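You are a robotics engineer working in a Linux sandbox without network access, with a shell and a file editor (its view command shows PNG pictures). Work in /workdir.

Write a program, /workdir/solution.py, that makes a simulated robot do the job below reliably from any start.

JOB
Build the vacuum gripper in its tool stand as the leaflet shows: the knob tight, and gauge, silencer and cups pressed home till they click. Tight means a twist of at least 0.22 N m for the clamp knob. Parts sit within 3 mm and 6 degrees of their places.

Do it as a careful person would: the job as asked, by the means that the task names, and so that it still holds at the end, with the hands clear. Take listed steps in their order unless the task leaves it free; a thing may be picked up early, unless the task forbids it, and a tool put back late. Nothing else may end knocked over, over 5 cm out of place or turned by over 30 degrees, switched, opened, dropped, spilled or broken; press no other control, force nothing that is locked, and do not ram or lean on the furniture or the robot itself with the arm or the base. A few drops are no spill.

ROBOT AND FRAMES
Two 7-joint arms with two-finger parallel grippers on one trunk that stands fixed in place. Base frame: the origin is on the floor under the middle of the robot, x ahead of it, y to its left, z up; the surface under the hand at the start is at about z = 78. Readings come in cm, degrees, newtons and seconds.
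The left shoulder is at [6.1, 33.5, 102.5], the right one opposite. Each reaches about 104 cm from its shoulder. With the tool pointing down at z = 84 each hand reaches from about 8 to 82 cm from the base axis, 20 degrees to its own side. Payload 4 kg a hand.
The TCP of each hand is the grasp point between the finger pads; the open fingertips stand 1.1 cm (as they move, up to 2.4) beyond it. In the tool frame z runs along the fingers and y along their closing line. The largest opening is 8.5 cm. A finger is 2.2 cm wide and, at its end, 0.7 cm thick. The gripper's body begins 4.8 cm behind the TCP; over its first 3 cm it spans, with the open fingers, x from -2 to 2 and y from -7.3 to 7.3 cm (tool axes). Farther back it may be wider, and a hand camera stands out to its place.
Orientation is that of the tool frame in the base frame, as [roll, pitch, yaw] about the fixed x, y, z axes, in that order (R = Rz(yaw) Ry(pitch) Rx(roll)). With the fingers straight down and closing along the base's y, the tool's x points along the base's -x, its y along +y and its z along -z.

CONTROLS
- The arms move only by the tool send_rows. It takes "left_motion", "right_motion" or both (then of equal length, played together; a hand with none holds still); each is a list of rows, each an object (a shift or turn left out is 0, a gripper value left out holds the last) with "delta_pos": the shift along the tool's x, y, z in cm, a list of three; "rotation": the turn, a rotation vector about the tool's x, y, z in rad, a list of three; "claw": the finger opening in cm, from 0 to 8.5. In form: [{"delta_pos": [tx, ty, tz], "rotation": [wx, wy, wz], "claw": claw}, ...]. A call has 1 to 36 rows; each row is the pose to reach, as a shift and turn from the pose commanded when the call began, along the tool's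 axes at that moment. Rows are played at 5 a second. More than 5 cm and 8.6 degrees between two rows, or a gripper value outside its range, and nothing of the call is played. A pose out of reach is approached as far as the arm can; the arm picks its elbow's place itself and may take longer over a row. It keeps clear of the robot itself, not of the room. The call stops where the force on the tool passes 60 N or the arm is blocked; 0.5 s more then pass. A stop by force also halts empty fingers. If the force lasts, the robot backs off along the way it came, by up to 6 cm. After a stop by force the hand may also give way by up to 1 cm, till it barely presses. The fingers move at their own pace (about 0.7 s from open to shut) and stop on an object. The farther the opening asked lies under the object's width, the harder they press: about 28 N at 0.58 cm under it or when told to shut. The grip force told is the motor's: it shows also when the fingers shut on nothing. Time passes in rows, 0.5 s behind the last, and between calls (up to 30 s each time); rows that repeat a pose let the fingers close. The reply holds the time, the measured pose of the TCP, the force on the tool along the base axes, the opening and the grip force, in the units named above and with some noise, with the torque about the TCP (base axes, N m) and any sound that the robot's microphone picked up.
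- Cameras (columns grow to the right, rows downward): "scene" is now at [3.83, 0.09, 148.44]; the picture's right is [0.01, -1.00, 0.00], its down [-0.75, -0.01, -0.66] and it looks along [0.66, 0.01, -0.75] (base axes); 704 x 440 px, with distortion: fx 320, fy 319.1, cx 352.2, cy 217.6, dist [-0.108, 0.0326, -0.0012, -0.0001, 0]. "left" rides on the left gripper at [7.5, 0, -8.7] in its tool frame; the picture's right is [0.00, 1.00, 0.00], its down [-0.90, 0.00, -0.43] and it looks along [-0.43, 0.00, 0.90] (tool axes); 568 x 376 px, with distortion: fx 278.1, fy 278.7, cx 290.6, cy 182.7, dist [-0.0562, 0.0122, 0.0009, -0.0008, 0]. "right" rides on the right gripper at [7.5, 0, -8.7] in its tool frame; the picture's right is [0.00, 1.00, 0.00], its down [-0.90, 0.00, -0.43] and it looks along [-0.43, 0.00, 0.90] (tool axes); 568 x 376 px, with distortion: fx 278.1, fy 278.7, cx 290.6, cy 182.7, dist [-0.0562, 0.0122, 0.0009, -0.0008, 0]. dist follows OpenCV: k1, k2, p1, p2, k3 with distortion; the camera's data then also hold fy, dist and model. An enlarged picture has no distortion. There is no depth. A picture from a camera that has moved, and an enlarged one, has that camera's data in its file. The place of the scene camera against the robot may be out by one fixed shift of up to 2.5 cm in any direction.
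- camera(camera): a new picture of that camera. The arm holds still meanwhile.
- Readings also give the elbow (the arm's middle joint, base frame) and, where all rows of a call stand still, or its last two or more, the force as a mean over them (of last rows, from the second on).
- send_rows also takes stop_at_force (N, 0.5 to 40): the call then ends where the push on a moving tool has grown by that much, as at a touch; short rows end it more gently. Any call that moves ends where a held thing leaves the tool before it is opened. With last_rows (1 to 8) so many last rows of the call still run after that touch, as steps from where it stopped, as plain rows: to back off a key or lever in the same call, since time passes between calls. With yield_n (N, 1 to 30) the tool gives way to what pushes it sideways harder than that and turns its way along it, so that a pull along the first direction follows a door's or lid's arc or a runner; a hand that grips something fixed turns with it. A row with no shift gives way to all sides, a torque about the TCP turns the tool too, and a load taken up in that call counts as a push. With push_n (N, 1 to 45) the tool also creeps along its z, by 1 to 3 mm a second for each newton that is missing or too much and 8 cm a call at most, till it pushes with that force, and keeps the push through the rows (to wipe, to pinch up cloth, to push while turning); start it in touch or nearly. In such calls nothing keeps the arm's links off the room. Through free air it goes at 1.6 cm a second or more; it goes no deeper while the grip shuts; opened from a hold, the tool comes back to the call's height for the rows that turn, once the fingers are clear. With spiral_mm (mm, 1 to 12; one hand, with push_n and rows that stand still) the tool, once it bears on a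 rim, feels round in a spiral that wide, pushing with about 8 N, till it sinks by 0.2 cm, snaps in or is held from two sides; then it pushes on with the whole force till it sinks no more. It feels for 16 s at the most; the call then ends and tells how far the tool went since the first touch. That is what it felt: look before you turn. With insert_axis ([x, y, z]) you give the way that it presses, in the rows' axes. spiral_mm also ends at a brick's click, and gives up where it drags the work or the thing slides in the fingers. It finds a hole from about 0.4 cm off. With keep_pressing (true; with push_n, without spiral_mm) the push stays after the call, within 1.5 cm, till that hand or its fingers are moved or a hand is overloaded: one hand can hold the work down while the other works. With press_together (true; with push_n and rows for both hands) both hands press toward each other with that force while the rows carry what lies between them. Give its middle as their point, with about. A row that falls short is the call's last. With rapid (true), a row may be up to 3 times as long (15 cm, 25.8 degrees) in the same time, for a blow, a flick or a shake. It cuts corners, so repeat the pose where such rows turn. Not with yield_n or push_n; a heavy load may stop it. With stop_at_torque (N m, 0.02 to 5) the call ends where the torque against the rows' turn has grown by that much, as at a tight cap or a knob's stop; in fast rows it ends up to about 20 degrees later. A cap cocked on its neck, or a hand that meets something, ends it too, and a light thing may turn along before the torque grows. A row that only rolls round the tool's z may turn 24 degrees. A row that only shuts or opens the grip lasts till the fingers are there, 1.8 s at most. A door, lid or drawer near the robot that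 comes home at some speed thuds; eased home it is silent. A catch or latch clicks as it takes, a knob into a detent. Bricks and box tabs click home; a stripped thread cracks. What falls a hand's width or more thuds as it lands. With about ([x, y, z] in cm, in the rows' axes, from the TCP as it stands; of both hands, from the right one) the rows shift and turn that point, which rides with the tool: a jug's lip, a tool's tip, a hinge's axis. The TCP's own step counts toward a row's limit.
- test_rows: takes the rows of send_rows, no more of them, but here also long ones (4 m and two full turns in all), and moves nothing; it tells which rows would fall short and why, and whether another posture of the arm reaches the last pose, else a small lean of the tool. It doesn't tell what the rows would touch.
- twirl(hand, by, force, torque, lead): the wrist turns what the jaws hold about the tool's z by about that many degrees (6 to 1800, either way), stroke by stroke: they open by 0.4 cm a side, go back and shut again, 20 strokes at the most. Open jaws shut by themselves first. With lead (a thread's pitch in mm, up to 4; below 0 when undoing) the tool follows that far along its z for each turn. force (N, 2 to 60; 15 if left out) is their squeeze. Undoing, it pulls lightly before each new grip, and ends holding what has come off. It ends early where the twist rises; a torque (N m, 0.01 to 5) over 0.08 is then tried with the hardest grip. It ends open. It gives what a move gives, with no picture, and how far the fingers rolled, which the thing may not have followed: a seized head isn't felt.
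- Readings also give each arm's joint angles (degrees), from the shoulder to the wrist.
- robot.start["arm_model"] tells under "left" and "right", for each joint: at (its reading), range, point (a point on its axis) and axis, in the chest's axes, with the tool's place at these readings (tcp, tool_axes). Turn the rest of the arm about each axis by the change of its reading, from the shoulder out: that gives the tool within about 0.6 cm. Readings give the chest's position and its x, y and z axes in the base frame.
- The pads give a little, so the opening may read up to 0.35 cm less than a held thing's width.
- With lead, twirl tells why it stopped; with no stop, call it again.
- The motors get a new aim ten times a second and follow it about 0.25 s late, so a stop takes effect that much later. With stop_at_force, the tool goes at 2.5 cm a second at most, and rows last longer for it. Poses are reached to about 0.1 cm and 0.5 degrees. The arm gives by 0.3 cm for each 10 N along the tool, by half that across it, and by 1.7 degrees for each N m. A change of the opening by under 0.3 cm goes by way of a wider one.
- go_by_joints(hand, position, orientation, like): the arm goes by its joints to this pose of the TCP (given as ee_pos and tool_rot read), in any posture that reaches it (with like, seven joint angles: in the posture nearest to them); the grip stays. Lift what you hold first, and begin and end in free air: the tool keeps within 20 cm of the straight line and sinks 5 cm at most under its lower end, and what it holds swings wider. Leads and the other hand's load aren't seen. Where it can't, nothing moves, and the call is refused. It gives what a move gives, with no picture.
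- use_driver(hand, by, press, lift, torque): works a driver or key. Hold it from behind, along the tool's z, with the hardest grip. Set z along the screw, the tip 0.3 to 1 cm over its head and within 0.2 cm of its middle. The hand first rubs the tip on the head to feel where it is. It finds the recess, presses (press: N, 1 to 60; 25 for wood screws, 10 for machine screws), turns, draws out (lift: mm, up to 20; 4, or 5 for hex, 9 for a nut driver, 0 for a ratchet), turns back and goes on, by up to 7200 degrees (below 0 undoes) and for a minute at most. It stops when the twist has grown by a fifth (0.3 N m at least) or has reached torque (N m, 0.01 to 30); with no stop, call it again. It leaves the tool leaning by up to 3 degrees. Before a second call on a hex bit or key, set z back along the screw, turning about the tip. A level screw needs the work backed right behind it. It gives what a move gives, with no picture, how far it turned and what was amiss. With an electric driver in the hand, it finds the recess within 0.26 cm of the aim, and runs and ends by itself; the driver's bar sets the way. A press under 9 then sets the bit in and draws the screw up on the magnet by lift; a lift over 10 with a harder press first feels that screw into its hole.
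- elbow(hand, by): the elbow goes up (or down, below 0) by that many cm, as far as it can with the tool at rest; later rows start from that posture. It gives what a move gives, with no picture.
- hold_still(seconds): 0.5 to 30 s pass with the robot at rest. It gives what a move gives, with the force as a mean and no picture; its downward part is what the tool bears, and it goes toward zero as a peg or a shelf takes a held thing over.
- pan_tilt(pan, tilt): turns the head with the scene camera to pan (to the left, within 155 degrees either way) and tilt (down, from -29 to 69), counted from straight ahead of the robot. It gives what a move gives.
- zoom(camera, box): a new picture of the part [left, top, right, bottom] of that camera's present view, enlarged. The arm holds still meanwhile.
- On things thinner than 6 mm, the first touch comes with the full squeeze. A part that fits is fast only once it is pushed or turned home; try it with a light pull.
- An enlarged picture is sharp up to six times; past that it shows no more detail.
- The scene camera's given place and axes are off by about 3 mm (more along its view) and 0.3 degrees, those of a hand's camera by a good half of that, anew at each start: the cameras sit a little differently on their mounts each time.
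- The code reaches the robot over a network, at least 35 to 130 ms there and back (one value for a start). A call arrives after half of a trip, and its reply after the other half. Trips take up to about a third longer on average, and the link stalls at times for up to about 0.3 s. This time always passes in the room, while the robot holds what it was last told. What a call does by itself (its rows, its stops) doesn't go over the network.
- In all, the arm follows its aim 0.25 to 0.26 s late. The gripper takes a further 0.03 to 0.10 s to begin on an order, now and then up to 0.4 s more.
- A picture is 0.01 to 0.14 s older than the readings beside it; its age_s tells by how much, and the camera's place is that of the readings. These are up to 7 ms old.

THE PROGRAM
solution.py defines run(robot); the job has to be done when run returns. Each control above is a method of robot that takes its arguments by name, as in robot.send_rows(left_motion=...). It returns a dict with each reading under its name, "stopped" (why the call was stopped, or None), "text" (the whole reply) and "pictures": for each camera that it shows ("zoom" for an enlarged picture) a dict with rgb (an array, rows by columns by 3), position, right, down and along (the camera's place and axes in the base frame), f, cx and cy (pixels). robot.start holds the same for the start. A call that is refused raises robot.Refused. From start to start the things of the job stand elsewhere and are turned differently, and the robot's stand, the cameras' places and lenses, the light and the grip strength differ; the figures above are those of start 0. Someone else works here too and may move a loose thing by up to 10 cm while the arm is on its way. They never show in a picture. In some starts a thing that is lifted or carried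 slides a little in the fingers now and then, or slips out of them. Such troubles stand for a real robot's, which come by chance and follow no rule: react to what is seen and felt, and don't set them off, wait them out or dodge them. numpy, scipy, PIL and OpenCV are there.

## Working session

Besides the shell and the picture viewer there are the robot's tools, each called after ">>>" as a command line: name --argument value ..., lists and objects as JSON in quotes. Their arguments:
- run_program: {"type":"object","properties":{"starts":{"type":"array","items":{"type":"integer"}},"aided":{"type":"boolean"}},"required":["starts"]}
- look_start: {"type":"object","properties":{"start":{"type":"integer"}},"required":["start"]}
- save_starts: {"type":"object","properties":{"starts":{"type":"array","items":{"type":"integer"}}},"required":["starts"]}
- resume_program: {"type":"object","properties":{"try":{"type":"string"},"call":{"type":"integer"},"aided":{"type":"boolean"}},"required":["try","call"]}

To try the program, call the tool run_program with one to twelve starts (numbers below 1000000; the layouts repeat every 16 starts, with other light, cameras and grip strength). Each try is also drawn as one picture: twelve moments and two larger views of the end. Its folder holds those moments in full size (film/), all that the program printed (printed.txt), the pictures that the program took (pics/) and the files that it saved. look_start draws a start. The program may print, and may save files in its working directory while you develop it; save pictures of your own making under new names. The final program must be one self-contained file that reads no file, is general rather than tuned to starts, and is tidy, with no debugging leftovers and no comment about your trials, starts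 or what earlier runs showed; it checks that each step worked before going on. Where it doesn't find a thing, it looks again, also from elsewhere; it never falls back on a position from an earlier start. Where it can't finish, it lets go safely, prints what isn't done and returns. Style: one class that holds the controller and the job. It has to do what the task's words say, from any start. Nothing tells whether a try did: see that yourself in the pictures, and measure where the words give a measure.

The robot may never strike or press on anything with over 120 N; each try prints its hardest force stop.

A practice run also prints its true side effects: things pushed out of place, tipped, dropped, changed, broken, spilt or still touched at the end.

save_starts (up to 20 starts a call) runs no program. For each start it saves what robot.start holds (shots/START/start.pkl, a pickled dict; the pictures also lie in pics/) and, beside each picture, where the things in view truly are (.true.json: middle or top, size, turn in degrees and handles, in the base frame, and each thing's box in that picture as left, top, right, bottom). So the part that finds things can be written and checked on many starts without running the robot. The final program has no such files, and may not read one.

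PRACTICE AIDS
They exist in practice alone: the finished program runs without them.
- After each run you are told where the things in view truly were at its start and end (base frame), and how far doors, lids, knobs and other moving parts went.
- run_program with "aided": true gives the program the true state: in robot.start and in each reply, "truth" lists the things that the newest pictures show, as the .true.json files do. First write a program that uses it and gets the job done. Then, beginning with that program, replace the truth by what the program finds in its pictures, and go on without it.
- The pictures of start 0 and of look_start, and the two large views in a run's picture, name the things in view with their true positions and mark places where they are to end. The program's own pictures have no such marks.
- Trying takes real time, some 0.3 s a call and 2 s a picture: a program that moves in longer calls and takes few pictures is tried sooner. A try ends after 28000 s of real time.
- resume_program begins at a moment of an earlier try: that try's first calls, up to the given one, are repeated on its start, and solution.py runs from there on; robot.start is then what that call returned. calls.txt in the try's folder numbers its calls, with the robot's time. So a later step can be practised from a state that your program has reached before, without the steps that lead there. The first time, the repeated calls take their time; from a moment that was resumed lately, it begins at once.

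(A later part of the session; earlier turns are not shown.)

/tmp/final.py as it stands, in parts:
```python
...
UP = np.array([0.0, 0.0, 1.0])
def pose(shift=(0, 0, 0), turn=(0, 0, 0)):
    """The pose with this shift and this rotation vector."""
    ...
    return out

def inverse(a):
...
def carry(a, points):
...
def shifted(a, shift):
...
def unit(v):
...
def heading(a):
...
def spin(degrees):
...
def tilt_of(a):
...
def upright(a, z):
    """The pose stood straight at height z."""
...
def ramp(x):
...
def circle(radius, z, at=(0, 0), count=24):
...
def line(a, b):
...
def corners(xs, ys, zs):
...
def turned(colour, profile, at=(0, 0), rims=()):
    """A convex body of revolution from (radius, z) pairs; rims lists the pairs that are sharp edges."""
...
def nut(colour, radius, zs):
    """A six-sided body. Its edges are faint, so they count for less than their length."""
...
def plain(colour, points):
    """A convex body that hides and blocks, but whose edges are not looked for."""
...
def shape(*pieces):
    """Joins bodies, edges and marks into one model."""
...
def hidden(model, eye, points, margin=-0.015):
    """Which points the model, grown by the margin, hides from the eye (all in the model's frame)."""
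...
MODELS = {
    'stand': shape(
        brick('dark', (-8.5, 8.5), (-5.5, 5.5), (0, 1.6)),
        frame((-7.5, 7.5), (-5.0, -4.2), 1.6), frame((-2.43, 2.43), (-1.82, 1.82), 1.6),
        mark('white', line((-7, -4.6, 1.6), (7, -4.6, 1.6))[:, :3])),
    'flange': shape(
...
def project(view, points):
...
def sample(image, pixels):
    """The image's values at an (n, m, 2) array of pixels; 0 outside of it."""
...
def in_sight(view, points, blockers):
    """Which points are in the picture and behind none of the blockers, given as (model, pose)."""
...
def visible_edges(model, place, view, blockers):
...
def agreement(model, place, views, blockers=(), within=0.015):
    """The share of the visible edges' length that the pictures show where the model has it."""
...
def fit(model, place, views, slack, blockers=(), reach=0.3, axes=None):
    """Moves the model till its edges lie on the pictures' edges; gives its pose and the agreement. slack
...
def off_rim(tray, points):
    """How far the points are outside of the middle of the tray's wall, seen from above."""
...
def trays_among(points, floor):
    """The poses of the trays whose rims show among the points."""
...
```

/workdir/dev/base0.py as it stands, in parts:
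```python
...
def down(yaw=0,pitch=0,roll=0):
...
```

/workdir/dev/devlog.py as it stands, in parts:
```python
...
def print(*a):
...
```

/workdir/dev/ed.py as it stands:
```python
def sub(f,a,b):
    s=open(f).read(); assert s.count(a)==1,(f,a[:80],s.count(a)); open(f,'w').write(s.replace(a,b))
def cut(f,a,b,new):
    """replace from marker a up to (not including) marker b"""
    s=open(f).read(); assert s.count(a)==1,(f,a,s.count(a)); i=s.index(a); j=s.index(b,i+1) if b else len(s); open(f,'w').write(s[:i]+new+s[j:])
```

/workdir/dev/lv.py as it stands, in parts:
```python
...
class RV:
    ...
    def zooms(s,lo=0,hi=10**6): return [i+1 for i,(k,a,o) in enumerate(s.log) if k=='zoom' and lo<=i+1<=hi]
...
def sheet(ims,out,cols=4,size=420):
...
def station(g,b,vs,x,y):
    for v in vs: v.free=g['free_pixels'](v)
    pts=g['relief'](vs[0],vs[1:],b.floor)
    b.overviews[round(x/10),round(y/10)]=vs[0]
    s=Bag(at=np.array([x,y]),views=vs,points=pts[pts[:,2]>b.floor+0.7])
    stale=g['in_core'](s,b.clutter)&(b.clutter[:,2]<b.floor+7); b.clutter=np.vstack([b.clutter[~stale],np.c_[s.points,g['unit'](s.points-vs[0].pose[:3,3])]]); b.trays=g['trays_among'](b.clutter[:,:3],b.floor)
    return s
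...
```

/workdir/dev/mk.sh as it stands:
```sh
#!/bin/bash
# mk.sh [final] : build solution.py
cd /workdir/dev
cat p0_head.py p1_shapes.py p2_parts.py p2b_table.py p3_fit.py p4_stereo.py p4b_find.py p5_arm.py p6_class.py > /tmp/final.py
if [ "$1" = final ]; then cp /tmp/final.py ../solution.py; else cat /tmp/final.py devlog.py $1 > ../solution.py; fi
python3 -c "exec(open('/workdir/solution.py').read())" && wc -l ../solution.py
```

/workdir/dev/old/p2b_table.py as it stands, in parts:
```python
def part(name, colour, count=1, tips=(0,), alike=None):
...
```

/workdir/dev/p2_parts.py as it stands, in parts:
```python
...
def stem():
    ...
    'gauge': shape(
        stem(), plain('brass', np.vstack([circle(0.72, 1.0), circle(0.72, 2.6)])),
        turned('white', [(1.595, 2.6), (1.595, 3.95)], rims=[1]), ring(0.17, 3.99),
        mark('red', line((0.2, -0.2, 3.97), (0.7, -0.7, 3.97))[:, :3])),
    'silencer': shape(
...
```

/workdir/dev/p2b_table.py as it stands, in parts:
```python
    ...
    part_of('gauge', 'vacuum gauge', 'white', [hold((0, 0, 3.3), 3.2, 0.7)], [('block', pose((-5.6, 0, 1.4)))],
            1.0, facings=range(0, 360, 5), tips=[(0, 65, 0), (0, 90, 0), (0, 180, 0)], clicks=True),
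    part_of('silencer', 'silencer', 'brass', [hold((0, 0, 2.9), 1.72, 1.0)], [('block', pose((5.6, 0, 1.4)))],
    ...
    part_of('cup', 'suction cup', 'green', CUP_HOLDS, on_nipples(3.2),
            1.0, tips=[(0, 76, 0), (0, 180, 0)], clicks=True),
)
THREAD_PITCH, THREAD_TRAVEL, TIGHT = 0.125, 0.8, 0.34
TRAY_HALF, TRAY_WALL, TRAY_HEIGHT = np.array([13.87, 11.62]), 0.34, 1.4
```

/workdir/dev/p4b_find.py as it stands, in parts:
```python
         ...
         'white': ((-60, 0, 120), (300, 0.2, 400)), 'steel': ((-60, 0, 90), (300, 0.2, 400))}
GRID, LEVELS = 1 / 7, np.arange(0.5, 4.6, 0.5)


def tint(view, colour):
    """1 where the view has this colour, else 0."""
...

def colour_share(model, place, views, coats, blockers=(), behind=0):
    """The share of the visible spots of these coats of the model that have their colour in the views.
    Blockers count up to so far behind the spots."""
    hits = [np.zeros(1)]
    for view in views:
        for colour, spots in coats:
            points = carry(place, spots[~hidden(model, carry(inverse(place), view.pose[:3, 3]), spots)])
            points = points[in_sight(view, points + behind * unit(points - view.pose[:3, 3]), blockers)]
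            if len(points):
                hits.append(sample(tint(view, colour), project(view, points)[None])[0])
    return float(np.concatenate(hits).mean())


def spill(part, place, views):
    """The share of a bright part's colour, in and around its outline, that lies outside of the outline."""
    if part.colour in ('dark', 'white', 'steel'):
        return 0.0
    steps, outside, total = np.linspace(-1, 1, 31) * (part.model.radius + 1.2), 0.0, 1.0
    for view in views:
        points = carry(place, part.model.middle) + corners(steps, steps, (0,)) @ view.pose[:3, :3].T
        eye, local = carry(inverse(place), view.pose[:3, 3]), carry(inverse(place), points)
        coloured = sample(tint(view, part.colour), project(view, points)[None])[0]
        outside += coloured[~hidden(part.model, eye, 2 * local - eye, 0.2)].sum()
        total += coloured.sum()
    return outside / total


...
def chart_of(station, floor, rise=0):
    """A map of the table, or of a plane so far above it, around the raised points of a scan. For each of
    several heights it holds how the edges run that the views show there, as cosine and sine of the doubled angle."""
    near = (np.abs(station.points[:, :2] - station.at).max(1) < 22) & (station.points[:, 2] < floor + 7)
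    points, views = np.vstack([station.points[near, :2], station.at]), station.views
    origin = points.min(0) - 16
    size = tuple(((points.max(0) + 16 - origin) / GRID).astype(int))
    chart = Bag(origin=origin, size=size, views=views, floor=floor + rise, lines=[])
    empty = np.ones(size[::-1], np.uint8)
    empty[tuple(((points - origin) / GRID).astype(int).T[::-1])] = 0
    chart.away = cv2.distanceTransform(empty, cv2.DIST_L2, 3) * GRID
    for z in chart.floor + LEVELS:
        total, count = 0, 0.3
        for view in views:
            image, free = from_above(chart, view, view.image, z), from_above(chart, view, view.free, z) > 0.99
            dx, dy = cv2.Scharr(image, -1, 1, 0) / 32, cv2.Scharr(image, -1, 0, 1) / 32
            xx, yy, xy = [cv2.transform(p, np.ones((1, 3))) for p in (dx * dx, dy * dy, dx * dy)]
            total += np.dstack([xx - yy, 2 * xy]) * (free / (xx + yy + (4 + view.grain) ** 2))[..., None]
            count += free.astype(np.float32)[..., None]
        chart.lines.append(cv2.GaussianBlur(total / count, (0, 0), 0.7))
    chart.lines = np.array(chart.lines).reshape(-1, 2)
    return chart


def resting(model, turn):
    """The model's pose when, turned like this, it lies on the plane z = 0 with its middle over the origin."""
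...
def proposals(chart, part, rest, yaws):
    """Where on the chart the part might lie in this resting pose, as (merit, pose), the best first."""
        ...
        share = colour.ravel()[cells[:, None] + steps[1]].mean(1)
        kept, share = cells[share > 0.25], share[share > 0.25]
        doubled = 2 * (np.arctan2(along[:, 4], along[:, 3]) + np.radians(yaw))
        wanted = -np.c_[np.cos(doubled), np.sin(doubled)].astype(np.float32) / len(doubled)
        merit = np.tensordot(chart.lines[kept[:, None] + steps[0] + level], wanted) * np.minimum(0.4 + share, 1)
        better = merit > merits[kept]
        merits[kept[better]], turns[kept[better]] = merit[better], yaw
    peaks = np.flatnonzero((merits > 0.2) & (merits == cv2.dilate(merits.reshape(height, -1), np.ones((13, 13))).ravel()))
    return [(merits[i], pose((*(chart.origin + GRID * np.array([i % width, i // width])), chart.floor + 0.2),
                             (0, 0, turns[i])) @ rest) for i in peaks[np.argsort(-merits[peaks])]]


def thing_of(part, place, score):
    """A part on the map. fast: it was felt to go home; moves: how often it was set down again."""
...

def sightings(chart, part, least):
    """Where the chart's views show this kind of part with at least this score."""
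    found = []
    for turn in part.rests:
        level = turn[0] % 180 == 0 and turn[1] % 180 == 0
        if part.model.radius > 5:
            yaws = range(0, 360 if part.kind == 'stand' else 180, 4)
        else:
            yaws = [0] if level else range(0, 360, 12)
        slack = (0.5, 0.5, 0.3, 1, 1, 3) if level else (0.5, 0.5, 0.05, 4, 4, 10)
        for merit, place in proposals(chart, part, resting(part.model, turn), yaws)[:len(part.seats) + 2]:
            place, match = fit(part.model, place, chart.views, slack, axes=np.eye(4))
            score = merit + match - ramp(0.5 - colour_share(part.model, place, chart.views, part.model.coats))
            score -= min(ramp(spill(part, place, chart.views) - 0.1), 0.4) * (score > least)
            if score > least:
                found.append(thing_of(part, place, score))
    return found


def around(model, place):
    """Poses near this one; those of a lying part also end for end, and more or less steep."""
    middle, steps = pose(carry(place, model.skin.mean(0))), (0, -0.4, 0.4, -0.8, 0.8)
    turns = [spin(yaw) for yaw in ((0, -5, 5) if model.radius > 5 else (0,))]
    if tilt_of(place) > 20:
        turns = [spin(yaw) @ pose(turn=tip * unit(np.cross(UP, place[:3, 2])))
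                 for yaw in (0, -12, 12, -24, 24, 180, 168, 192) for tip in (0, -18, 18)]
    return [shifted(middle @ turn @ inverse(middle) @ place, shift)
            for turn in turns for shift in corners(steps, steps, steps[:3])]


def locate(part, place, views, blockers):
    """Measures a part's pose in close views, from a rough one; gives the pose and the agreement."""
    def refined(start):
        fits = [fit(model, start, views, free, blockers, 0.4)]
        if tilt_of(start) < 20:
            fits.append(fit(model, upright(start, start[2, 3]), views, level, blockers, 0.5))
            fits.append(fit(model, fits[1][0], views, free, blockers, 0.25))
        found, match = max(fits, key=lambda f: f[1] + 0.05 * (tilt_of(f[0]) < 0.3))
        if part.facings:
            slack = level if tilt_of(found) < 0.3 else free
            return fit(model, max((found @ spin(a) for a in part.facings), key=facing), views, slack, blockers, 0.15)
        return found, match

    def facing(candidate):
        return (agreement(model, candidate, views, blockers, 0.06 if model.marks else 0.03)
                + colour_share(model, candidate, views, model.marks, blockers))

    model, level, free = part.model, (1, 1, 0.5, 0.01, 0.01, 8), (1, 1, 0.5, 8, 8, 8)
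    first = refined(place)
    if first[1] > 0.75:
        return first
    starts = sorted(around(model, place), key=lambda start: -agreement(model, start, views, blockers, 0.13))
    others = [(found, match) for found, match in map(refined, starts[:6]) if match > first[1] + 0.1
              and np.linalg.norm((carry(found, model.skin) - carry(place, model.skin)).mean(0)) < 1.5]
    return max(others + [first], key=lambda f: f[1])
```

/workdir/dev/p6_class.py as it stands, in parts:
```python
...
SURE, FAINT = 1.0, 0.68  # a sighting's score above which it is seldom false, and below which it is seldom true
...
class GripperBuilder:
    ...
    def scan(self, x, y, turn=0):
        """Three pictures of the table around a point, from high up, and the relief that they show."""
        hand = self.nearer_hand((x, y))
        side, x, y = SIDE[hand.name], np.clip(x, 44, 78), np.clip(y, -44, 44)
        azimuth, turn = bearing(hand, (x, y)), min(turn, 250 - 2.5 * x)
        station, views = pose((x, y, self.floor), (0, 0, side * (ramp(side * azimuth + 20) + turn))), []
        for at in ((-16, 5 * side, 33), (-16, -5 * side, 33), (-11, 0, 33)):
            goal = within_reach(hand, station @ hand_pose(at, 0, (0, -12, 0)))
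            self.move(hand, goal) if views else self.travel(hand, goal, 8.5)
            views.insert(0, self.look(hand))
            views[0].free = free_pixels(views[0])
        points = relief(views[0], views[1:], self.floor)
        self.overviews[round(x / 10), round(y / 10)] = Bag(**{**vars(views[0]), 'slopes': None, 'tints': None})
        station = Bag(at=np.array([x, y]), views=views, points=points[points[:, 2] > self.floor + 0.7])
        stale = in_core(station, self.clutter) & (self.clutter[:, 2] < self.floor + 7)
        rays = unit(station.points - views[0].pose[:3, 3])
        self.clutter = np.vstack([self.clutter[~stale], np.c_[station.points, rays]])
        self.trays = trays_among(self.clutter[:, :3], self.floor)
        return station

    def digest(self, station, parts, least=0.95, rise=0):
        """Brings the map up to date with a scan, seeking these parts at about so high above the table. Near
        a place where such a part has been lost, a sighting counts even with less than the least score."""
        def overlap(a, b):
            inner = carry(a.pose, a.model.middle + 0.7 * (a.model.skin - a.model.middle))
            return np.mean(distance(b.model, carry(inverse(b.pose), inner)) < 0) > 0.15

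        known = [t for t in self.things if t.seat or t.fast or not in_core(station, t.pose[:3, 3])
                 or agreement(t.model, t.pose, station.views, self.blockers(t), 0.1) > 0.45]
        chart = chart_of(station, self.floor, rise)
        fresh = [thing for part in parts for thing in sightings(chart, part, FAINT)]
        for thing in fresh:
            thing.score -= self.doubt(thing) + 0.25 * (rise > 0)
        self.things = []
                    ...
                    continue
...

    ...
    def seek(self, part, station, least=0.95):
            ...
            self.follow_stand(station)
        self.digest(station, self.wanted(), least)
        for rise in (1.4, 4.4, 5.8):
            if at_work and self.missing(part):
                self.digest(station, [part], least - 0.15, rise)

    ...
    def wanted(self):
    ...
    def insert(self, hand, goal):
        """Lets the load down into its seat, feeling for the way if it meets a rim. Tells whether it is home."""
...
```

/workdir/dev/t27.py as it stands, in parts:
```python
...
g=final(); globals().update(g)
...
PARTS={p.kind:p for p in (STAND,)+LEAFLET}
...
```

View /tmp/a.png

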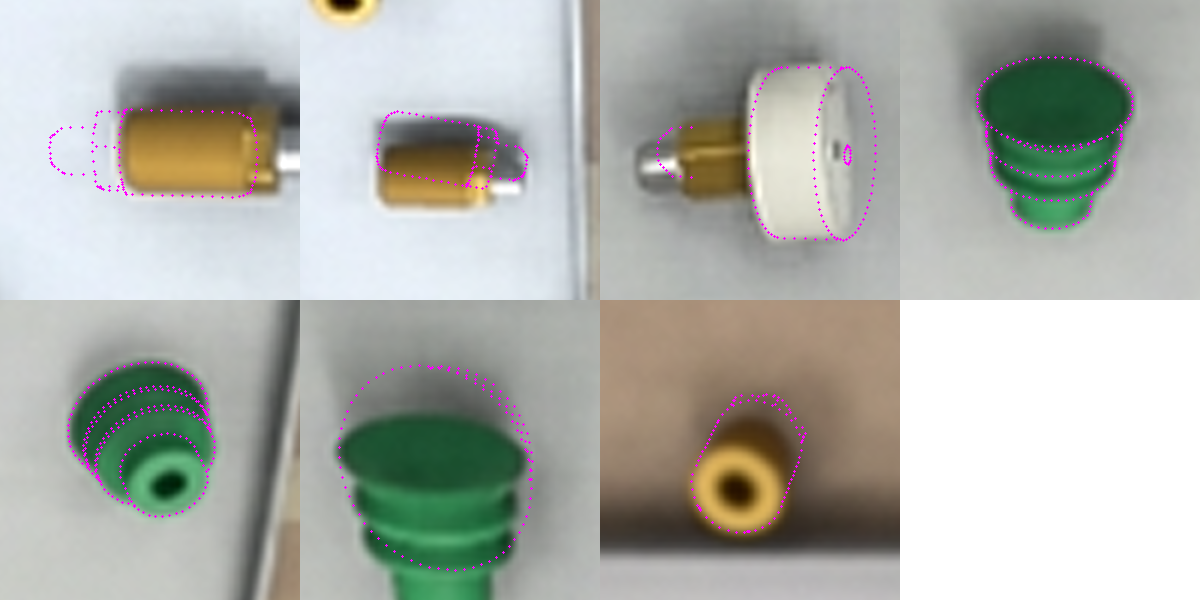

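```bash
cd /workdir/dev; python3 - <<'E'
from ed import *
f='p4b_find.py'
cut(f,"def colour_share(","def spill(",'''def colour_share(model, place, views, coats, blockers=(), behind=0, shifts=(0, 0, 0)):
    """The share of the visible spots of these coats of the model that have their colour in the views, also
    for several shifts of it at once. Blockers count up to so far behind the spots."""
    hits = [np.zeros((len(np.atleast_2d(shifts)), 1))]
    for view in views:
        for colour, spots in coats:
            points = carry(place, spots[~hidden(model, carry(inverse(place), view.pose[:3, 3]), spots)])
            points = points[in_sight(view, points + behind * unit(points - view.pose[:3, 3]), blockers)]
            if len(points):
                hits.append(sample(tint(view, colour), project(view, points + np.reshape(shifts, (-1, 1, 3)))))
    return np.hstack(hits).mean(1).squeeze()[()]


def edges_near(view, pixels):
    """For each of eight directions, how clear an edge that runs so is to be seen within so many pixels."""
    if pixels not in view.tints:
        (dx, dy), layers = view.slopes, []
        for a in np.arange(8, dtype=np.float32) * np.float32(np.pi / 8):
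            along, across = [np.linalg.norm(dx * np.cos(b) + dy * np.sin(b), axis=2) for b in (a, a + np.pi / 2)]
            clear = ramp(across - 1.5 * along - view.grain)
            layers.append(cv2.dilate(clear / (clear + 4), cv2.getStructuringElement(cv2.MORPH_ELLIPSE, [2 * pixels + 1] * 2)))
        view.tints[pixels] = np.array(layers)
    return view.tints[pixels]


def promising(model, places, shifts, views, blockers=()):
    """These poses, each moved by the best of the shifts, in the order of how well the views' edges and
    colours bear them out."""
    found = []
    for place in places:
        seen, total = np.zeros(len(shifts)), 1.0
        for view in views:
            edges = visible_edges(model, place, view, blockers)
            points = carry(place, edges[:, :3])
            along = project(view, carry(place, edges[:, :3] + 0.01 * edges[:, 3:6])) - project(view, points)
            layer = np.rint(np.arctan2(along[:, 1], along[:, 0]) * 8 / np.pi).astype(int) % 8
            x, y = np.rint(project(view, points + shifts[:, None])).astype(int).clip(0, view.size - 1).T
            blur = round(0.12 * view.f / np.linalg.norm(places[0][:3, 3] - view.pose[:3, 3]))
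            seen, total = seen + edges[:, 6] @ edges_near(view, blur)[layer[:, None], y, x], total + edges[:, 6].sum()
        merit = seen / total + 0.6 * colour_share(model, place, views, model.coats, blockers, 0, shifts)
        found.append((merit.max(), shifted(place, shifts[merit.argmax()])))
    return [place for _, place in sorted(found, key=lambda f: -f[0])]


def turned_about(model, place, yaws, tips=(0,)):
    """The pose turned about the model's middle, by these angles about the upright and up or down."""
    middle, level = pose(carry(place, model.skin.mean(0))), unit(np.cross(UP, place[:3, 2]))
    return [middle @ spin(yaw) @ pose(turn=tip * level) @ inverse(middle) @ place for yaw in yaws for tip in tips]


''')
sub(f,"    chart = Bag(origin=origin, size=size, views=views, floor=floor + rise, lines=[])","    chart = Bag(origin=origin, size=size, views=views, floor=floor + rise, trays=[] if rise else station.trays, lines=[])")
sub(f,'''    return [(merits[i], pose((*(chart.origin + GRID * np.array([i % width, i // width])), chart.floor + 0.2),
                             (0, 0, turns[i])) @ rest) for i in peaks[np.argsort(-merits[peaks])]]
''','''    places = np.c_[chart.origin + GRID * np.c_[peaks % width, peaks // width], np.full(len(peaks), chart.floor)]
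    for tray in chart.trays:
        places[off_rim(tray, places) < 0, 2] += TRAY_FLOOR
    return [(merits[peaks[i]], pose(places[i], (0, 0, turns[peaks[i]])) @ rest) for i in np.argsort(-merits[peaks])]
''')
cut(f,"def sightings(","def locate(",'''def sightings(chart, part, least):
    """Where the chart's views show this kind of part with at least this score. The chart tells little
    about how a tipped part lies, so that is sought in the views themselves."""
    model, found, steps = part.model, [], np.arange(-1.75, 1.8, 0.25)
    for turn in part.rests:
        level = turn[0] % 180 == 0 and turn[1] % 180 == 0
        if model.radius > 5:
            yaws = range(0, 360 if part.kind == 'stand' else 180, 4)
        else:
            yaws = [0] if level else range(0, 360, 12)
        tried = [carry(thing.pose, model.middle) for thing in found if thing.score > 1.35]
        for merit, place in proposals(chart, part, resting(model, turn), yaws)[:len(part.seats) + 2]:
            if any(np.linalg.norm(at - carry(place, model.middle)) < 2.2 for at in tried):
                continue
            if level:
                place, match = fit(model, place, chart.views, (0.5, 0.5, 0.2, 1, 1, 3), axes=np.eye(4))
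            else:
                tried.append(carry(place, model.middle))
                starts = promising(model, turned_about(model, place, range(0, 360, 15)), corners(steps, steps, (0,)), chart.views)
                place, match = max((fit(model, start, chart.views, (0.3, 0.3, 0.1, 4, 4, 10), reach=0.2, axes=np.eye(4))
                                    for start in starts[:2]), key=lambda f: f[1])
                merit = 0.7 * match
            score = merit + match - ramp(0.5 - colour_share(model, place, chart.views, model.coats))
            score -= min(ramp(spill(part, place, chart.views) - 0.1), 0.4) * (score > least)
            if score > least:
                found.append(thing_of(part, place, score))
    return found


''')
cut(f,"    starts = sorted(around(model, place)",None,'''    steps, lying = np.arange(-1.25, 1.3, 0.25), tilt_of(place) > 20
    yaws = (0, -12, 12, -24, 24, 180, 168, 192) if lying else (0, -5, 5) if model.radius > 5 else (0,)
    starts = [start for dz in (0, -0.4, 0.4) for start in promising(
        model, turned_about(model, shifted(place, dz * UP), yaws, (0, -12, 12, -24, 24) if lying else (0,)),
        corners(steps, steps, (0,)), views, blockers)[:2]]
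    others = [(found, match) for found, match in map(refined, starts) if match > first[1] + 0.1
              and np.linalg.norm((carry(found, model.skin) - carry(place, model.skin)).mean(0)) < 1.8]
    return max(others + [first], key=lambda f: f[1])


''')
sub('p2b_table.py',"TRAY_HALF, TRAY_WALL, TRAY_HEIGHT = np.array([13.87, 11.62]), 0.34, 1.4","TRAY_HALF, TRAY_WALL, TRAY_FLOOR, TRAY_HEIGHT = np.array([13.87, 11.62]), 0.34, 0.4, 1.4")
f='p6_class.py'
sub(f,"        self.trays = trays_among(self.clutter[:, :3], self.floor)\n","        self.trays = station.trays = trays_among(self.clutter[:, :3], self.floor)\n")
sub('lv.py',"b.trays=g['trays_among']","b.trays=s.trays=g['trays_among']")
E
./mk.sh; python3 t31.py
```

```text
1791 ../solution.py
018_start105 silencer (68.7, -5.3) 6.5s
    [68.7 -5.4 79.3] t90 score 1.00 m0.59 col 0.67 spill 0.00
    others [np.float64(0.94), np.float64(0.76), np.float64(0.63), np.float64(0.53)]
018_start105 silencer (68.7, -5.3) 6.5s
    [68.7 -5.3 79.3] t90 score 0.70 m0.41 col 0.61 spill 0.00
    others [np.float64(0.88), np.float64(0.86), np.float64(0.84), np.float64(0.71)]
021_start135 gauge (62.5, -32.5) 13.6s
    [ 62.5 -32.3  79.6] t68 score 0.80 m0.47 col 0.91 spill 0.00
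    [ 61.9 -30.5  80.3] t0 score 0.63 m0.30 col 0.95 spill 0.00
    others [np.float64(0.77), np.float64(0.68), np.float64(0.64), np.float64(0.62)]
021_start138 cup (60.5, -25) 10.1s
    [ 61.1 -24.9  79.7] t81 score 1.41 m0.83 col 0.86 spill 0.00
    [ 59.8 -24.8  79.7] t0 score 1.13 m0.49 col 0.71 spill 0.01
    others [np.float64(1.53), np.float64(1.22), np.float64(1.1), np.float64(0.91)]
021_start138 cup (70, -14) 10.3s
    [ 69.8 -13.8  79.6] t180 score 1.22 m0.68 col 0.82 spill 0.00
    [ 69.8 -13.8  79.7] t75 score 1.10 m0.65 col 0.81 spill 0.00
    others [np.float64(1.53), np.float64(1.41), np.float64(1.13), np.float64(0.67)]
021_start138 cup (60.5, -25) 9.0s
    [ 61.1 -24.9  79.7] t82 score 1.38 m0.81 col 0.88 spill 0.00
    [ 59.9 -24.4  79.7] t0 score 1.05 m0.44 col 0.62 spill 0.05
    others [np.float64(1.57), np.float64(1.27), np.float64(1.21), np.float64(0.84)]
018_start110 silencer (42, -9) 5.2s
    [41.5 -8.6 80.1] t0 score 0.99 m0.41 col 0.66 spill 0.06
    [42.8 -9.3 78.8] t91 score 0.77 m0.45 col 0.63 spill 0.07
    others [np.float64(0.75)]
```

View /tmp/a.png

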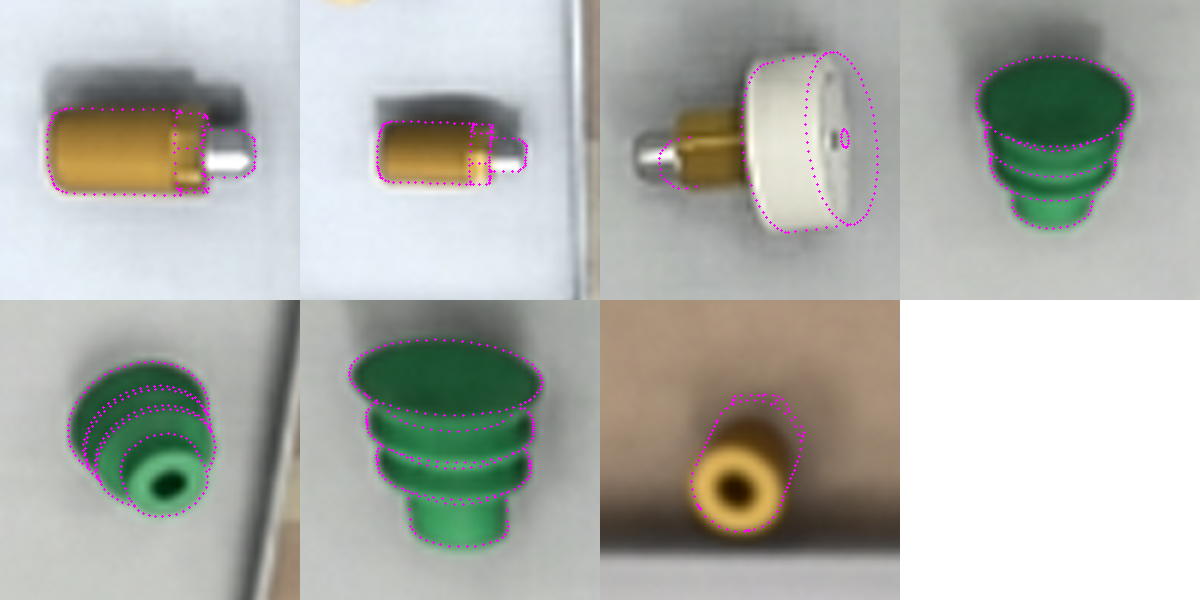

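```bash
cd /workdir/dev; python3 - <<'E'
from t27 import *
r=RV(g,'021_start135'); ims=[]
p=PARTS['gauge']; vs=[r.view(n) for n in r.zooms(260,264)]
start=pose((62.3,-32.6,78.4),(0,0,-177))@resting(p.model,(0,80,0)); t0=time.time()
place,m=locate(p,start,vs,[]); print(place[:3,3],tilt_of(place),m,time.time()-t0)
for v in vs+[r.view(n) for n in r.zooms(346,350)]:
    im=cv2.resize(v.rgb,None,fx=2,fy=2,interpolation=cv2.INTER_CUBIC)
    for q in project(v,carry(place,np.vstack([visible_edges(p.model,place,v,[])[:,:3],circle(.72,1.0),circle(.72,1.6)]))): cv2.circle(im,tuple(int(a) for a in q*2+.5),1,(255,0,255),-1)
    q=(project(v,carry(place,p.model.middle))*2).astype(int); ims.append(im[max(q[1]-240,0):q[1]+240,max(q[0]-240,0):q[0]+240])
sheet(ims,'/tmp/a.png',4,480)
E
```

```text
[ 60.2 -32.6  78. ] 53.72435910942792 0.37270028355204193 10.318616390228271
```

View /tmp/a.png

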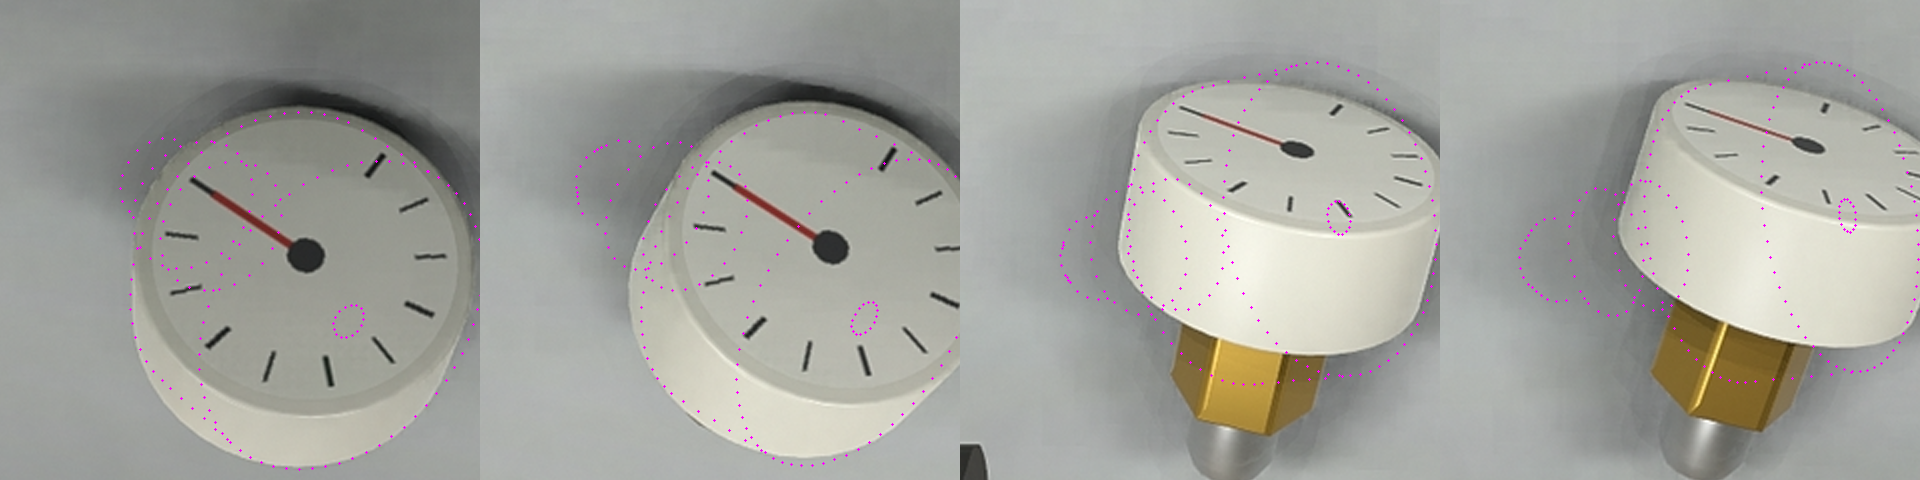

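```bash
cd /workdir/dev; python3 - <<'E'
from t27 import *
r=RV(g,'021_start135'); ims=[]
p=PARTS['gauge']; vs=[r.view(n) for n in r.zooms(346,350)]
start=pose((62.3,-32.3,78.4))@resting(p.model,(0,90,0)); steps=np.arange(-1.75,1.8,.25)
start=promising(p.model,turned_about(p.model,start,range(0,360,15)),corners(steps,steps,(0,)),vs)[0]
place,m=locate(p,start,vs,[]); print(place[:3,3],tilt_of(place),m)
best=sorted(((agreement(shape(nut('brass',R,(1.0,2.6))),place@spin(a),vs,[(shape(turned('white',[(1.595,2.6),(1.595,3.95)])),place)],0.02),R,a) for R in np.arange(.7,.95,.02) for a in range(0,60,3)),reverse=True)[:5]; print(np.round(best,2).tolist())
N=shape(nut('brass',best[0][1],(1.0,2.6)))
for v in vs:
    im=cv2.resize(v.rgb,None,fx=2,fy=2,interpolation=cv2.INTER_CUBIC); pn=place@spin(best[0][2])
    for q in project(v,np.vstack([carry(place,visible_edges(p.model,place,v,[])[:,:3]),carry(place,p.model.marks[0][1]),carry(pn,visible_edges(N,pn,v,[])[:,:3])])): cv2.circle(im,tuple(int(a) for a in q*2+.5),1,(255,0,255),-1)
    q=(project(v,carry(place,p.model.middle))*2).astype(int); ims.append(im[max(q[1]-270,0):q[1]+270,max(q[0]-270,0):q[0]+270])
sheet(ims,'/tmp/a.png',2,540)
E
```

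```text
[ 61.8 -34.4  79.7] 81.46549352489318 0.9285234248278379
[[0.93, 0.78, 6.0], [0.9, 0.78, 9.0], [0.9, 0.76, 6.0], [0.87, 0.78, 3.0], [0.85, 0.76, 9.0]]
```

View /tmp/a.png

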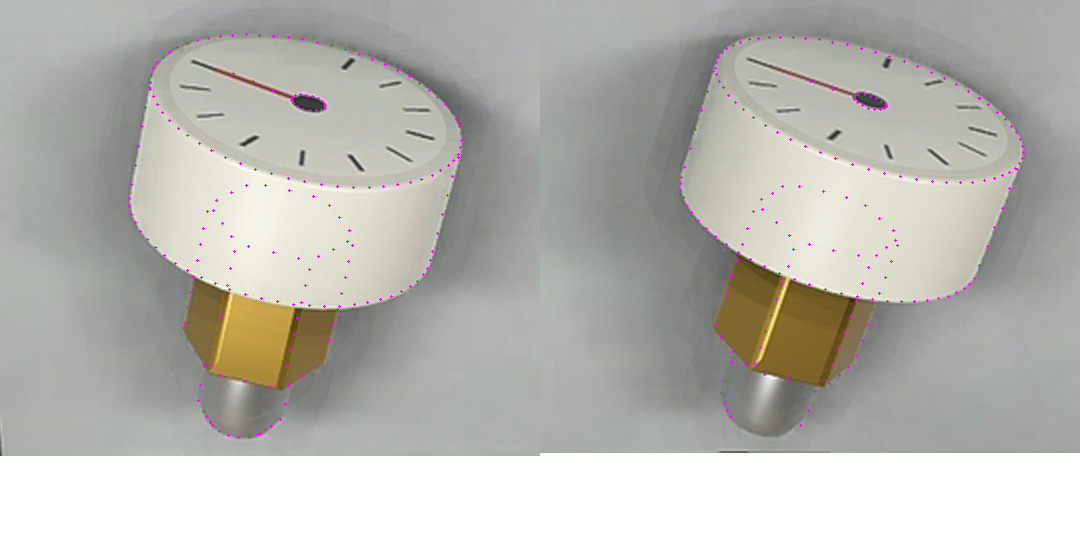

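```bash
cd /workdir/dev; python3 - <<'E'
from ed import *
sub('p2_parts.py',"stem(), plain('brass', np.vstack([circle(0.72, 1.0), circle(0.72, 2.6)])),","stem(), nut('brass', 0.78, (1.0, 2.6)),")
sub('p2_parts.py',"line((0.2, -0.2, 3.97), (0.7, -0.7, 3.97))","line((0.19, -0.22, 3.97), (0.65, -0.75, 3.97))")
sub('p2b_table.py',"tips=[(0, 65, 0), (0, 90, 0), (0, 180, 0)]","tips=[(0, 65, 0), (0, 83, 0), (0, 180, 0)]")
sub('p2b_table.py',"(0, 76, 0)","(0, 80, 0)")
f='p4b_find.py'
cut(f,"def sightings(","def locate(",'''def sightings(chart, part, least, also_lying=False):
    """Where the chart's views show this kind of part with at least this score."""
    def sighting(place, score):
        score -= ramp(0.5 - colour_share(model, place, chart.views, model.coats))
        return thing_of(part, place, score - min(ramp(spill(part, place, chart.views) - 0.1), 0.4) * (score > least))

    model, found, hints = part.model, [], []
    lying = [turn for turn in part.rests if max(turn) % 180]
    for turn in part.rests if also_lying else [turn for turn in part.rests if turn not in lying]:
        yaws = range(0, 360, 4) if model.radius > 5 else range(0, 360, 12) if turn in lying else [0]
        for merit, place in proposals(chart, part, resting(model, turn), yaws)[:len(part.seats) + 2]:
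            hints.append(place)
            if turn not in lying:
                place, match = fit(model, place, chart.views, (0.5, 0.5, 0.2, 1, 1, 3), axes=np.eye(4))
                found.append(sighting(place, merit + match))
    tried = [carry(thing.pose, model.middle) for thing in found if thing.score > 1.35]
    for hint in hints if also_lying and lying else ():
        middle = carry(hint, model.middle)
        if all(np.linalg.norm((at - middle)[:2]) > 1.5 for at in tried):
            tried.append(middle)
            found.append(sighting(*lying_near(model, lying, hint, chart.views)))
    return [thing for thing in found if thing.score > least]


def lying_near(model, turns, hint, views):
    """How the part would lie, in one of these ways, near a rough pose; and a score for that."""
    foot, steps = (*carry(hint, model.middle)[:2], carry(hint, model.corners)[:, 2].min()), np.arange(-1.75, 1.8, 0.25)
    yaws = heading(hint) + np.r_[-3:4:3, 177:184:3] if model.radius > 5 else range(0, 360, 15)
    places = [pose(foot, (0, 0, yaw)) @ resting(model, turn) for turn in turns for yaw in yaws]
    place, match = max((fit(model, start, views, (0.3, 0.3, 0.1, 4, 4, 10), reach=0.2, axes=np.eye(4))
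                        for start in promising(model, places, corners(steps, steps, (0,)), views)[:3]), key=lambda f: f[1])
    bright = [coat for coat in model.coats if coat[0] not in DULL]
    return place, 1.7 * match + (0.4 * (colour_share(model, place, views, bright) - 0.3) if bright else 0)


''')
sub(f,"    if part.colour in ('dark', 'white', 'steel'):","    if part.colour in DULL:")
sub(f,"GRID, LEVELS =","DULL = ('dark', 'white', 'steel')\nGRID, LEVELS =")
f='p6_class.py'
sub(f,'''    def digest(self, station, parts, least=0.95, rise=0):
        """Brings the map up to date with a scan, seeking these parts at about so high above the table. Near
        a place where such a part has been lost, a sighting counts even with less than the least score."""
''','''    def digest(self, station, parts, least=0.95, rise=0, lying=None):
        """Brings the map up to date with a scan, seeking these parts at about so high above the table, and one
        kind also on its side. Near a place where such a part was lost, less than the least score will do."""
''')
sub(f,"sightings(chart, part, FAINT)]","sightings(chart, part, FAINT, part is lying)]")
sub(f,"        self.digest(station, self.wanted(), least)\n","        self.digest(station, self.wanted(), least, 0, part)\n")
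sub(f,"self.digest(station, [part], least - 0.15, rise)","self.digest(station, [part], least - 0.15, rise, part)")
sub('t31.py',"p,0.5)","p,0.5,True)")
E
./mk.sh; python3 t31.py | sed 's/np.float64//g'
```

```text
1798 ../solution.py
018_start105 silencer (68.7, -5.3) 13.9s
    [68.7 -5.4 79.3] t90 score 1.13 m0.59 col 0.65 spill 0.00
    [68.7 -5.4 79.3] t90 score 1.11 m0.58 col 0.64 spill 0.00
    others [(0.94), (0.76), (0.75), (0.73)]
018_start105 silencer (68.7, -5.3) 10.4s
    [67.5 -5.2 79.2] t92 score 0.96 m0.64 col 0.49 spill 0.27
    [67.8 -5.2 79.2] t90 score 0.89 m0.56 col 0.49 spill 0.20
    others [(1.02), (1.01), (0.94), (0.92)]
021_start135 gauge (62.5, -32.5) 32.8s
    [ 62.2 -32.6  79.9] t82 score 1.38 m0.76 col 0.89 spill 0.00
    others [(0.76), (0.65), (0.64), (0.64)]
021_start138 cup (60.5, -25) 19.4s
    [ 61.1 -24.9  79.7] t82 score 1.62 m0.82 col 0.86 spill 0.00
    [ 59.8 -24.8  79.7] t0 score 1.13 m0.49 col 0.71 spill 0.01
    others [(1.53), (1.23), (1.22), (1.2)]
021_start138 cup (70, -14) 19.8s
    [ 69.7 -13.8  79.7] t83 score 1.23 m0.61 col 0.80 spill 0.00
    [ 69.8 -13.8  79.6] t180 score 1.22 m0.68 col 0.82 spill 0.00
    others [(1.62), (1.53), (1.13), (0.83)]
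021_start138 cup (60.5, -25) 10.8s
    [ 61.1 -24.9  79.7] t82 score 1.60 m0.80 col 0.88 spill 0.00
    [ 61.1 -24.9  79.7] t82 score 1.59 m0.80 col 0.88 spill 0.00
    others [(1.57), (1.27), (1.21), (0.84)]
018_start110 silencer (42, -9) 9.6s
    [41.5 -8.6 80.1] t0 score 0.99 m0.41 col 0.66 spill 0.06
    [42.8 -9.2 78.8] t91 score 0.81 m0.41 col 0.63 spill 0.05
    others [(0.75), (0.63)]
```

```bash
cd /workdir/dev; python3 - <<'E'
from ed import *
f='p4b_find.py'
cut(f,"def sightings(",None,'''def rests_near(model, turns, hint):
    """The poses in which the part can rest, in these ways, where the rough pose has it."""
    foot = (*carry(hint, model.middle)[:2], carry(hint, model.corners)[:, 2].min())
    yaws = heading(hint) + np.r_[-3:4:3, 177:184:3] if model.radius > 5 else range(0, 360, 15)
    return [pose(foot, (0, 0, yaw)) @ resting(model, turn)
            for turn in turns for yaw in (yaws if max(turn) % 180 or model.radius > 5 else [0])]


def sightings(chart, part, least, also_lying=False):
    """Where the chart's views show this kind of part with at least this score. The chart tells little about
    how a part lies on its side, so that is sought in the views themselves."""
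    def sighting(place, score):
        score -= ramp(0.5 - colour_share(model, place, views, model.coats))
        return thing_of(part, place, score - min(ramp(spill(part, place, views) - 0.1), 0.4) * (score > least))

    def lying_sighting(start):
        place, match = fit(model, start, views, (0.3, 0.3, 0.1, 4, 4, 10), reach=0.2, axes=np.eye(4))
        bright = [coat for coat in model.coats if coat[0] not in DULL]
        return sighting(place, 1.6 * match + (0.5 * colour_share(model, place, views, bright) - 0.15 if bright else 0))

    model, views, found, hints = part.model, chart.views, [], []
    lying = [turn for turn in part.rests if max(turn) % 180]
    for turn in part.rests if also_lying else [turn for turn in part.rests if turn not in lying]:
        yaws = range(0, 360, 4) if model.radius > 5 else range(0, 360, 12) if turn in lying else [0]
        for merit, place in proposals(chart, part, resting(model, turn), yaws)[:len(part.seats) + 2]:
            hints.append((merit, place))
            if turn not in lying:
                place, match = fit(model, place, views, (0.5, 0.5, 0.2, 1, 1, 3), axes=np.eye(4))
                found.append(sighting(place, merit + match))
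    tried = [carry(thing.pose, model.middle) for thing in found if thing.score > 1.35]
    for _, hint in sorted(hints, key=lambda hint: -hint[0]) if also_lying and lying else ():
        middle = carry(hint, model.middle)
        if len(tried) < 8 and all(np.linalg.norm((at - middle)[:2]) > 1.5 for at in tried):
            tried.append(middle)
            starts = promising(model, rests_near(model, lying, hint), SHIFTS, views)[:3]
            found.append(max(map(lying_sighting, starts), key=lambda thing: thing.score))
    return [thing for thing in found if thing.score > least]


def locate(part, place, views, blockers):
    """Measures a part's pose in close views, from a rough one; gives the pose and the agreement."""
    def refined(start):
        fits = [fit(model, start, views, free, blockers, 0.4)]
        if tilt_of(start) < 20:
            fits.append(fit(model, upright(start, start[2, 3]), views, level, blockers, 0.5))
            fits.append(fit(model, fits[1][0], views, free, blockers, 0.25))
        found, match = max(fits, key=lambda f: f[1] + 0.05 * (tilt_of(f[0]) < 0.3))
        if part.facings:
            slack = level if tilt_of(found) < 0.3 else free
            return fit(model, max((found @ spin(a) for a in part.facings), key=facing), views, slack, blockers, 0.15)
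        return found, match

    def facing(candidate):
        return (agreement(model, candidate, views, blockers, 0.06 if model.marks else 0.03)
                + colour_share(model, candidate, views, model.marks, blockers))

    model, level, free = part.model, (1, 1, 0.5, 0.01, 0.01, 8), (1, 1, 0.5, 8, 8, 8)
    first = refined(place)
    if first[1] > 0.75:
        return first
    lying = tilt_of(place) > 20
    near = turned_about(model, place, (0, -6, 6) if lying or model.radius > 5 else (0,), (0, -12, 12) if lying else (0,))
    groups = [shifted(start, dz * UP) for start in near for dz in (0, -0.4, 0.4)], rests_near(model, part.rests, place)
    starts = [start for group in groups for start in promising(model, group, SHIFTS, views, blockers)[:3]]
    others = [(found, match) for found, match in map(refined, starts) if match > first[1] + 0.1
              and np.linalg.norm((carry(found, model.skin) - carry(place, model.skin)).mean(0)) < 2.2]
    return max(others + [first], key=lambda f: f[1])


''')
sub(f,"GRID, LEVELS = 1 / 7, np.arange(0.5, 4.6, 0.5)\n","GRID, LEVELS = 1 / 7, np.arange(0.5, 4.6, 0.5)\nSHIFTS = corners(np.arange(-7, 8) / 4, np.arange(-7, 8) / 4, (0,))\n")
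E
./mk.sh; python3 t31.py | sed 's/np.float64//g'; python3 - <<'E'
import sys; sys.path.insert(0,'/workdir/dev')
from t27 import *
for run,calls,kind,start in (('021_start135',(346,350),'gauge',pose((62.56,-30.5,78.4))),('021_start135',(260,264),'gauge',pose((62.15,-34.0,78.6),(0,0,-100))@pose(turn=(0,65,0))),
      ('018_start105',(239,243),'silencer',pose((68.7,-6.9,78.4),(0,0,93))@resting(MODELS['silencer'],(0,90,0))),('018_start105',(382,386),'silencer',pose((68.0,-5.4,78.4),(0,0,-95))@resting(MODELS['silencer'],(0,90,0)))):
    r=RV(g,run); vs=[r.view(n) for n in r.zooms(*calls)]; t0=time.time()
    p,m=locate(PARTS[kind],start,vs,[]); print(kind,len(vs),carry(p,MODELS[kind].middle),round(tilt_of(p)),round(m,2),f'{time.time()-t0:.0f}s')
E
```

```text
1802 ../solution.py
018_start105 silencer (68.7, -5.3) 12.4s
    [68.7 -5.4 79.3] t90 score 1.10 m0.59 col 0.65 spill 0.00
    [68.7 -5.4 79.3] t90 score 1.09 m0.58 col 0.64 spill 0.00
    others [(0.94), (0.76), (0.73), (0.7)]
018_start105 silencer (68.7, -5.3) 11.8s
    [67.5 -5.2 79.2] t92 score 0.91 m0.64 col 0.49 spill 0.27
    [67.8 -5.2 79.2] t90 score 0.85 m0.56 col 0.49 spill 0.20
    others [(1.0), (0.99), (0.9), (0.88)]
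021_start135 gauge (62.5, -32.5) 26.1s
    [ 62.2 -32.6  79.9] t82 score 1.33 m0.77 col 0.89 spill 0.00
    others [(0.76), (0.64), (0.57), (0.57)]
021_start138 cup (60.5, -25) 18.1s
    [ 61.1 -24.9  79.7] t82 score 1.59 m0.82 col 0.86 spill 0.00
    [ 59.8 -24.8  79.7] t0 score 1.13 m0.49 col 0.71 spill 0.01
    others [(1.53), (1.22), (1.22), (1.19)]
021_start138 cup (70, -14) 19.6s
    [ 69.7 -13.8  79.7] t83 score 1.22 m0.61 col 0.80 spill 0.00
    [ 69.8 -13.8  79.6] t180 score 1.22 m0.68 col 0.82 spill 0.00
    others [(1.59), (1.53), (1.13), (0.83)]
021_start138 cup (60.5, -25) 10.9s
    [ 61.1 -24.9  79.7] t82 score 1.57 m0.80 col 0.88 spill 0.00
    [ 61.1 -24.9  79.7] t82 score 1.57 m0.80 col 0.88 spill 0.00
    others [(1.57), (1.27), (1.21), (0.85)]
018_start110 silencer (42, -9) 10.6s
    [41.5 -8.6 80.1] t0 score 0.99 m0.41 col 0.66 spill 0.06
    [42.8 -9.2 78.8] t91 score 0.80 m0.41 col 0.63 spill 0.05
    others [(0.75), (0.61)]
gauge 2 [ 62.2 -32.5  80. ] 81 0.92 9s
gauge 2 [ 61.8 -36.   79.3] 67 0.07 9s
silencer 2 [68.7 -5.4 79.4] 92 0.91 4s
silencer 2 [68.7 -5.4 79.5] 92 0.91 4s
```

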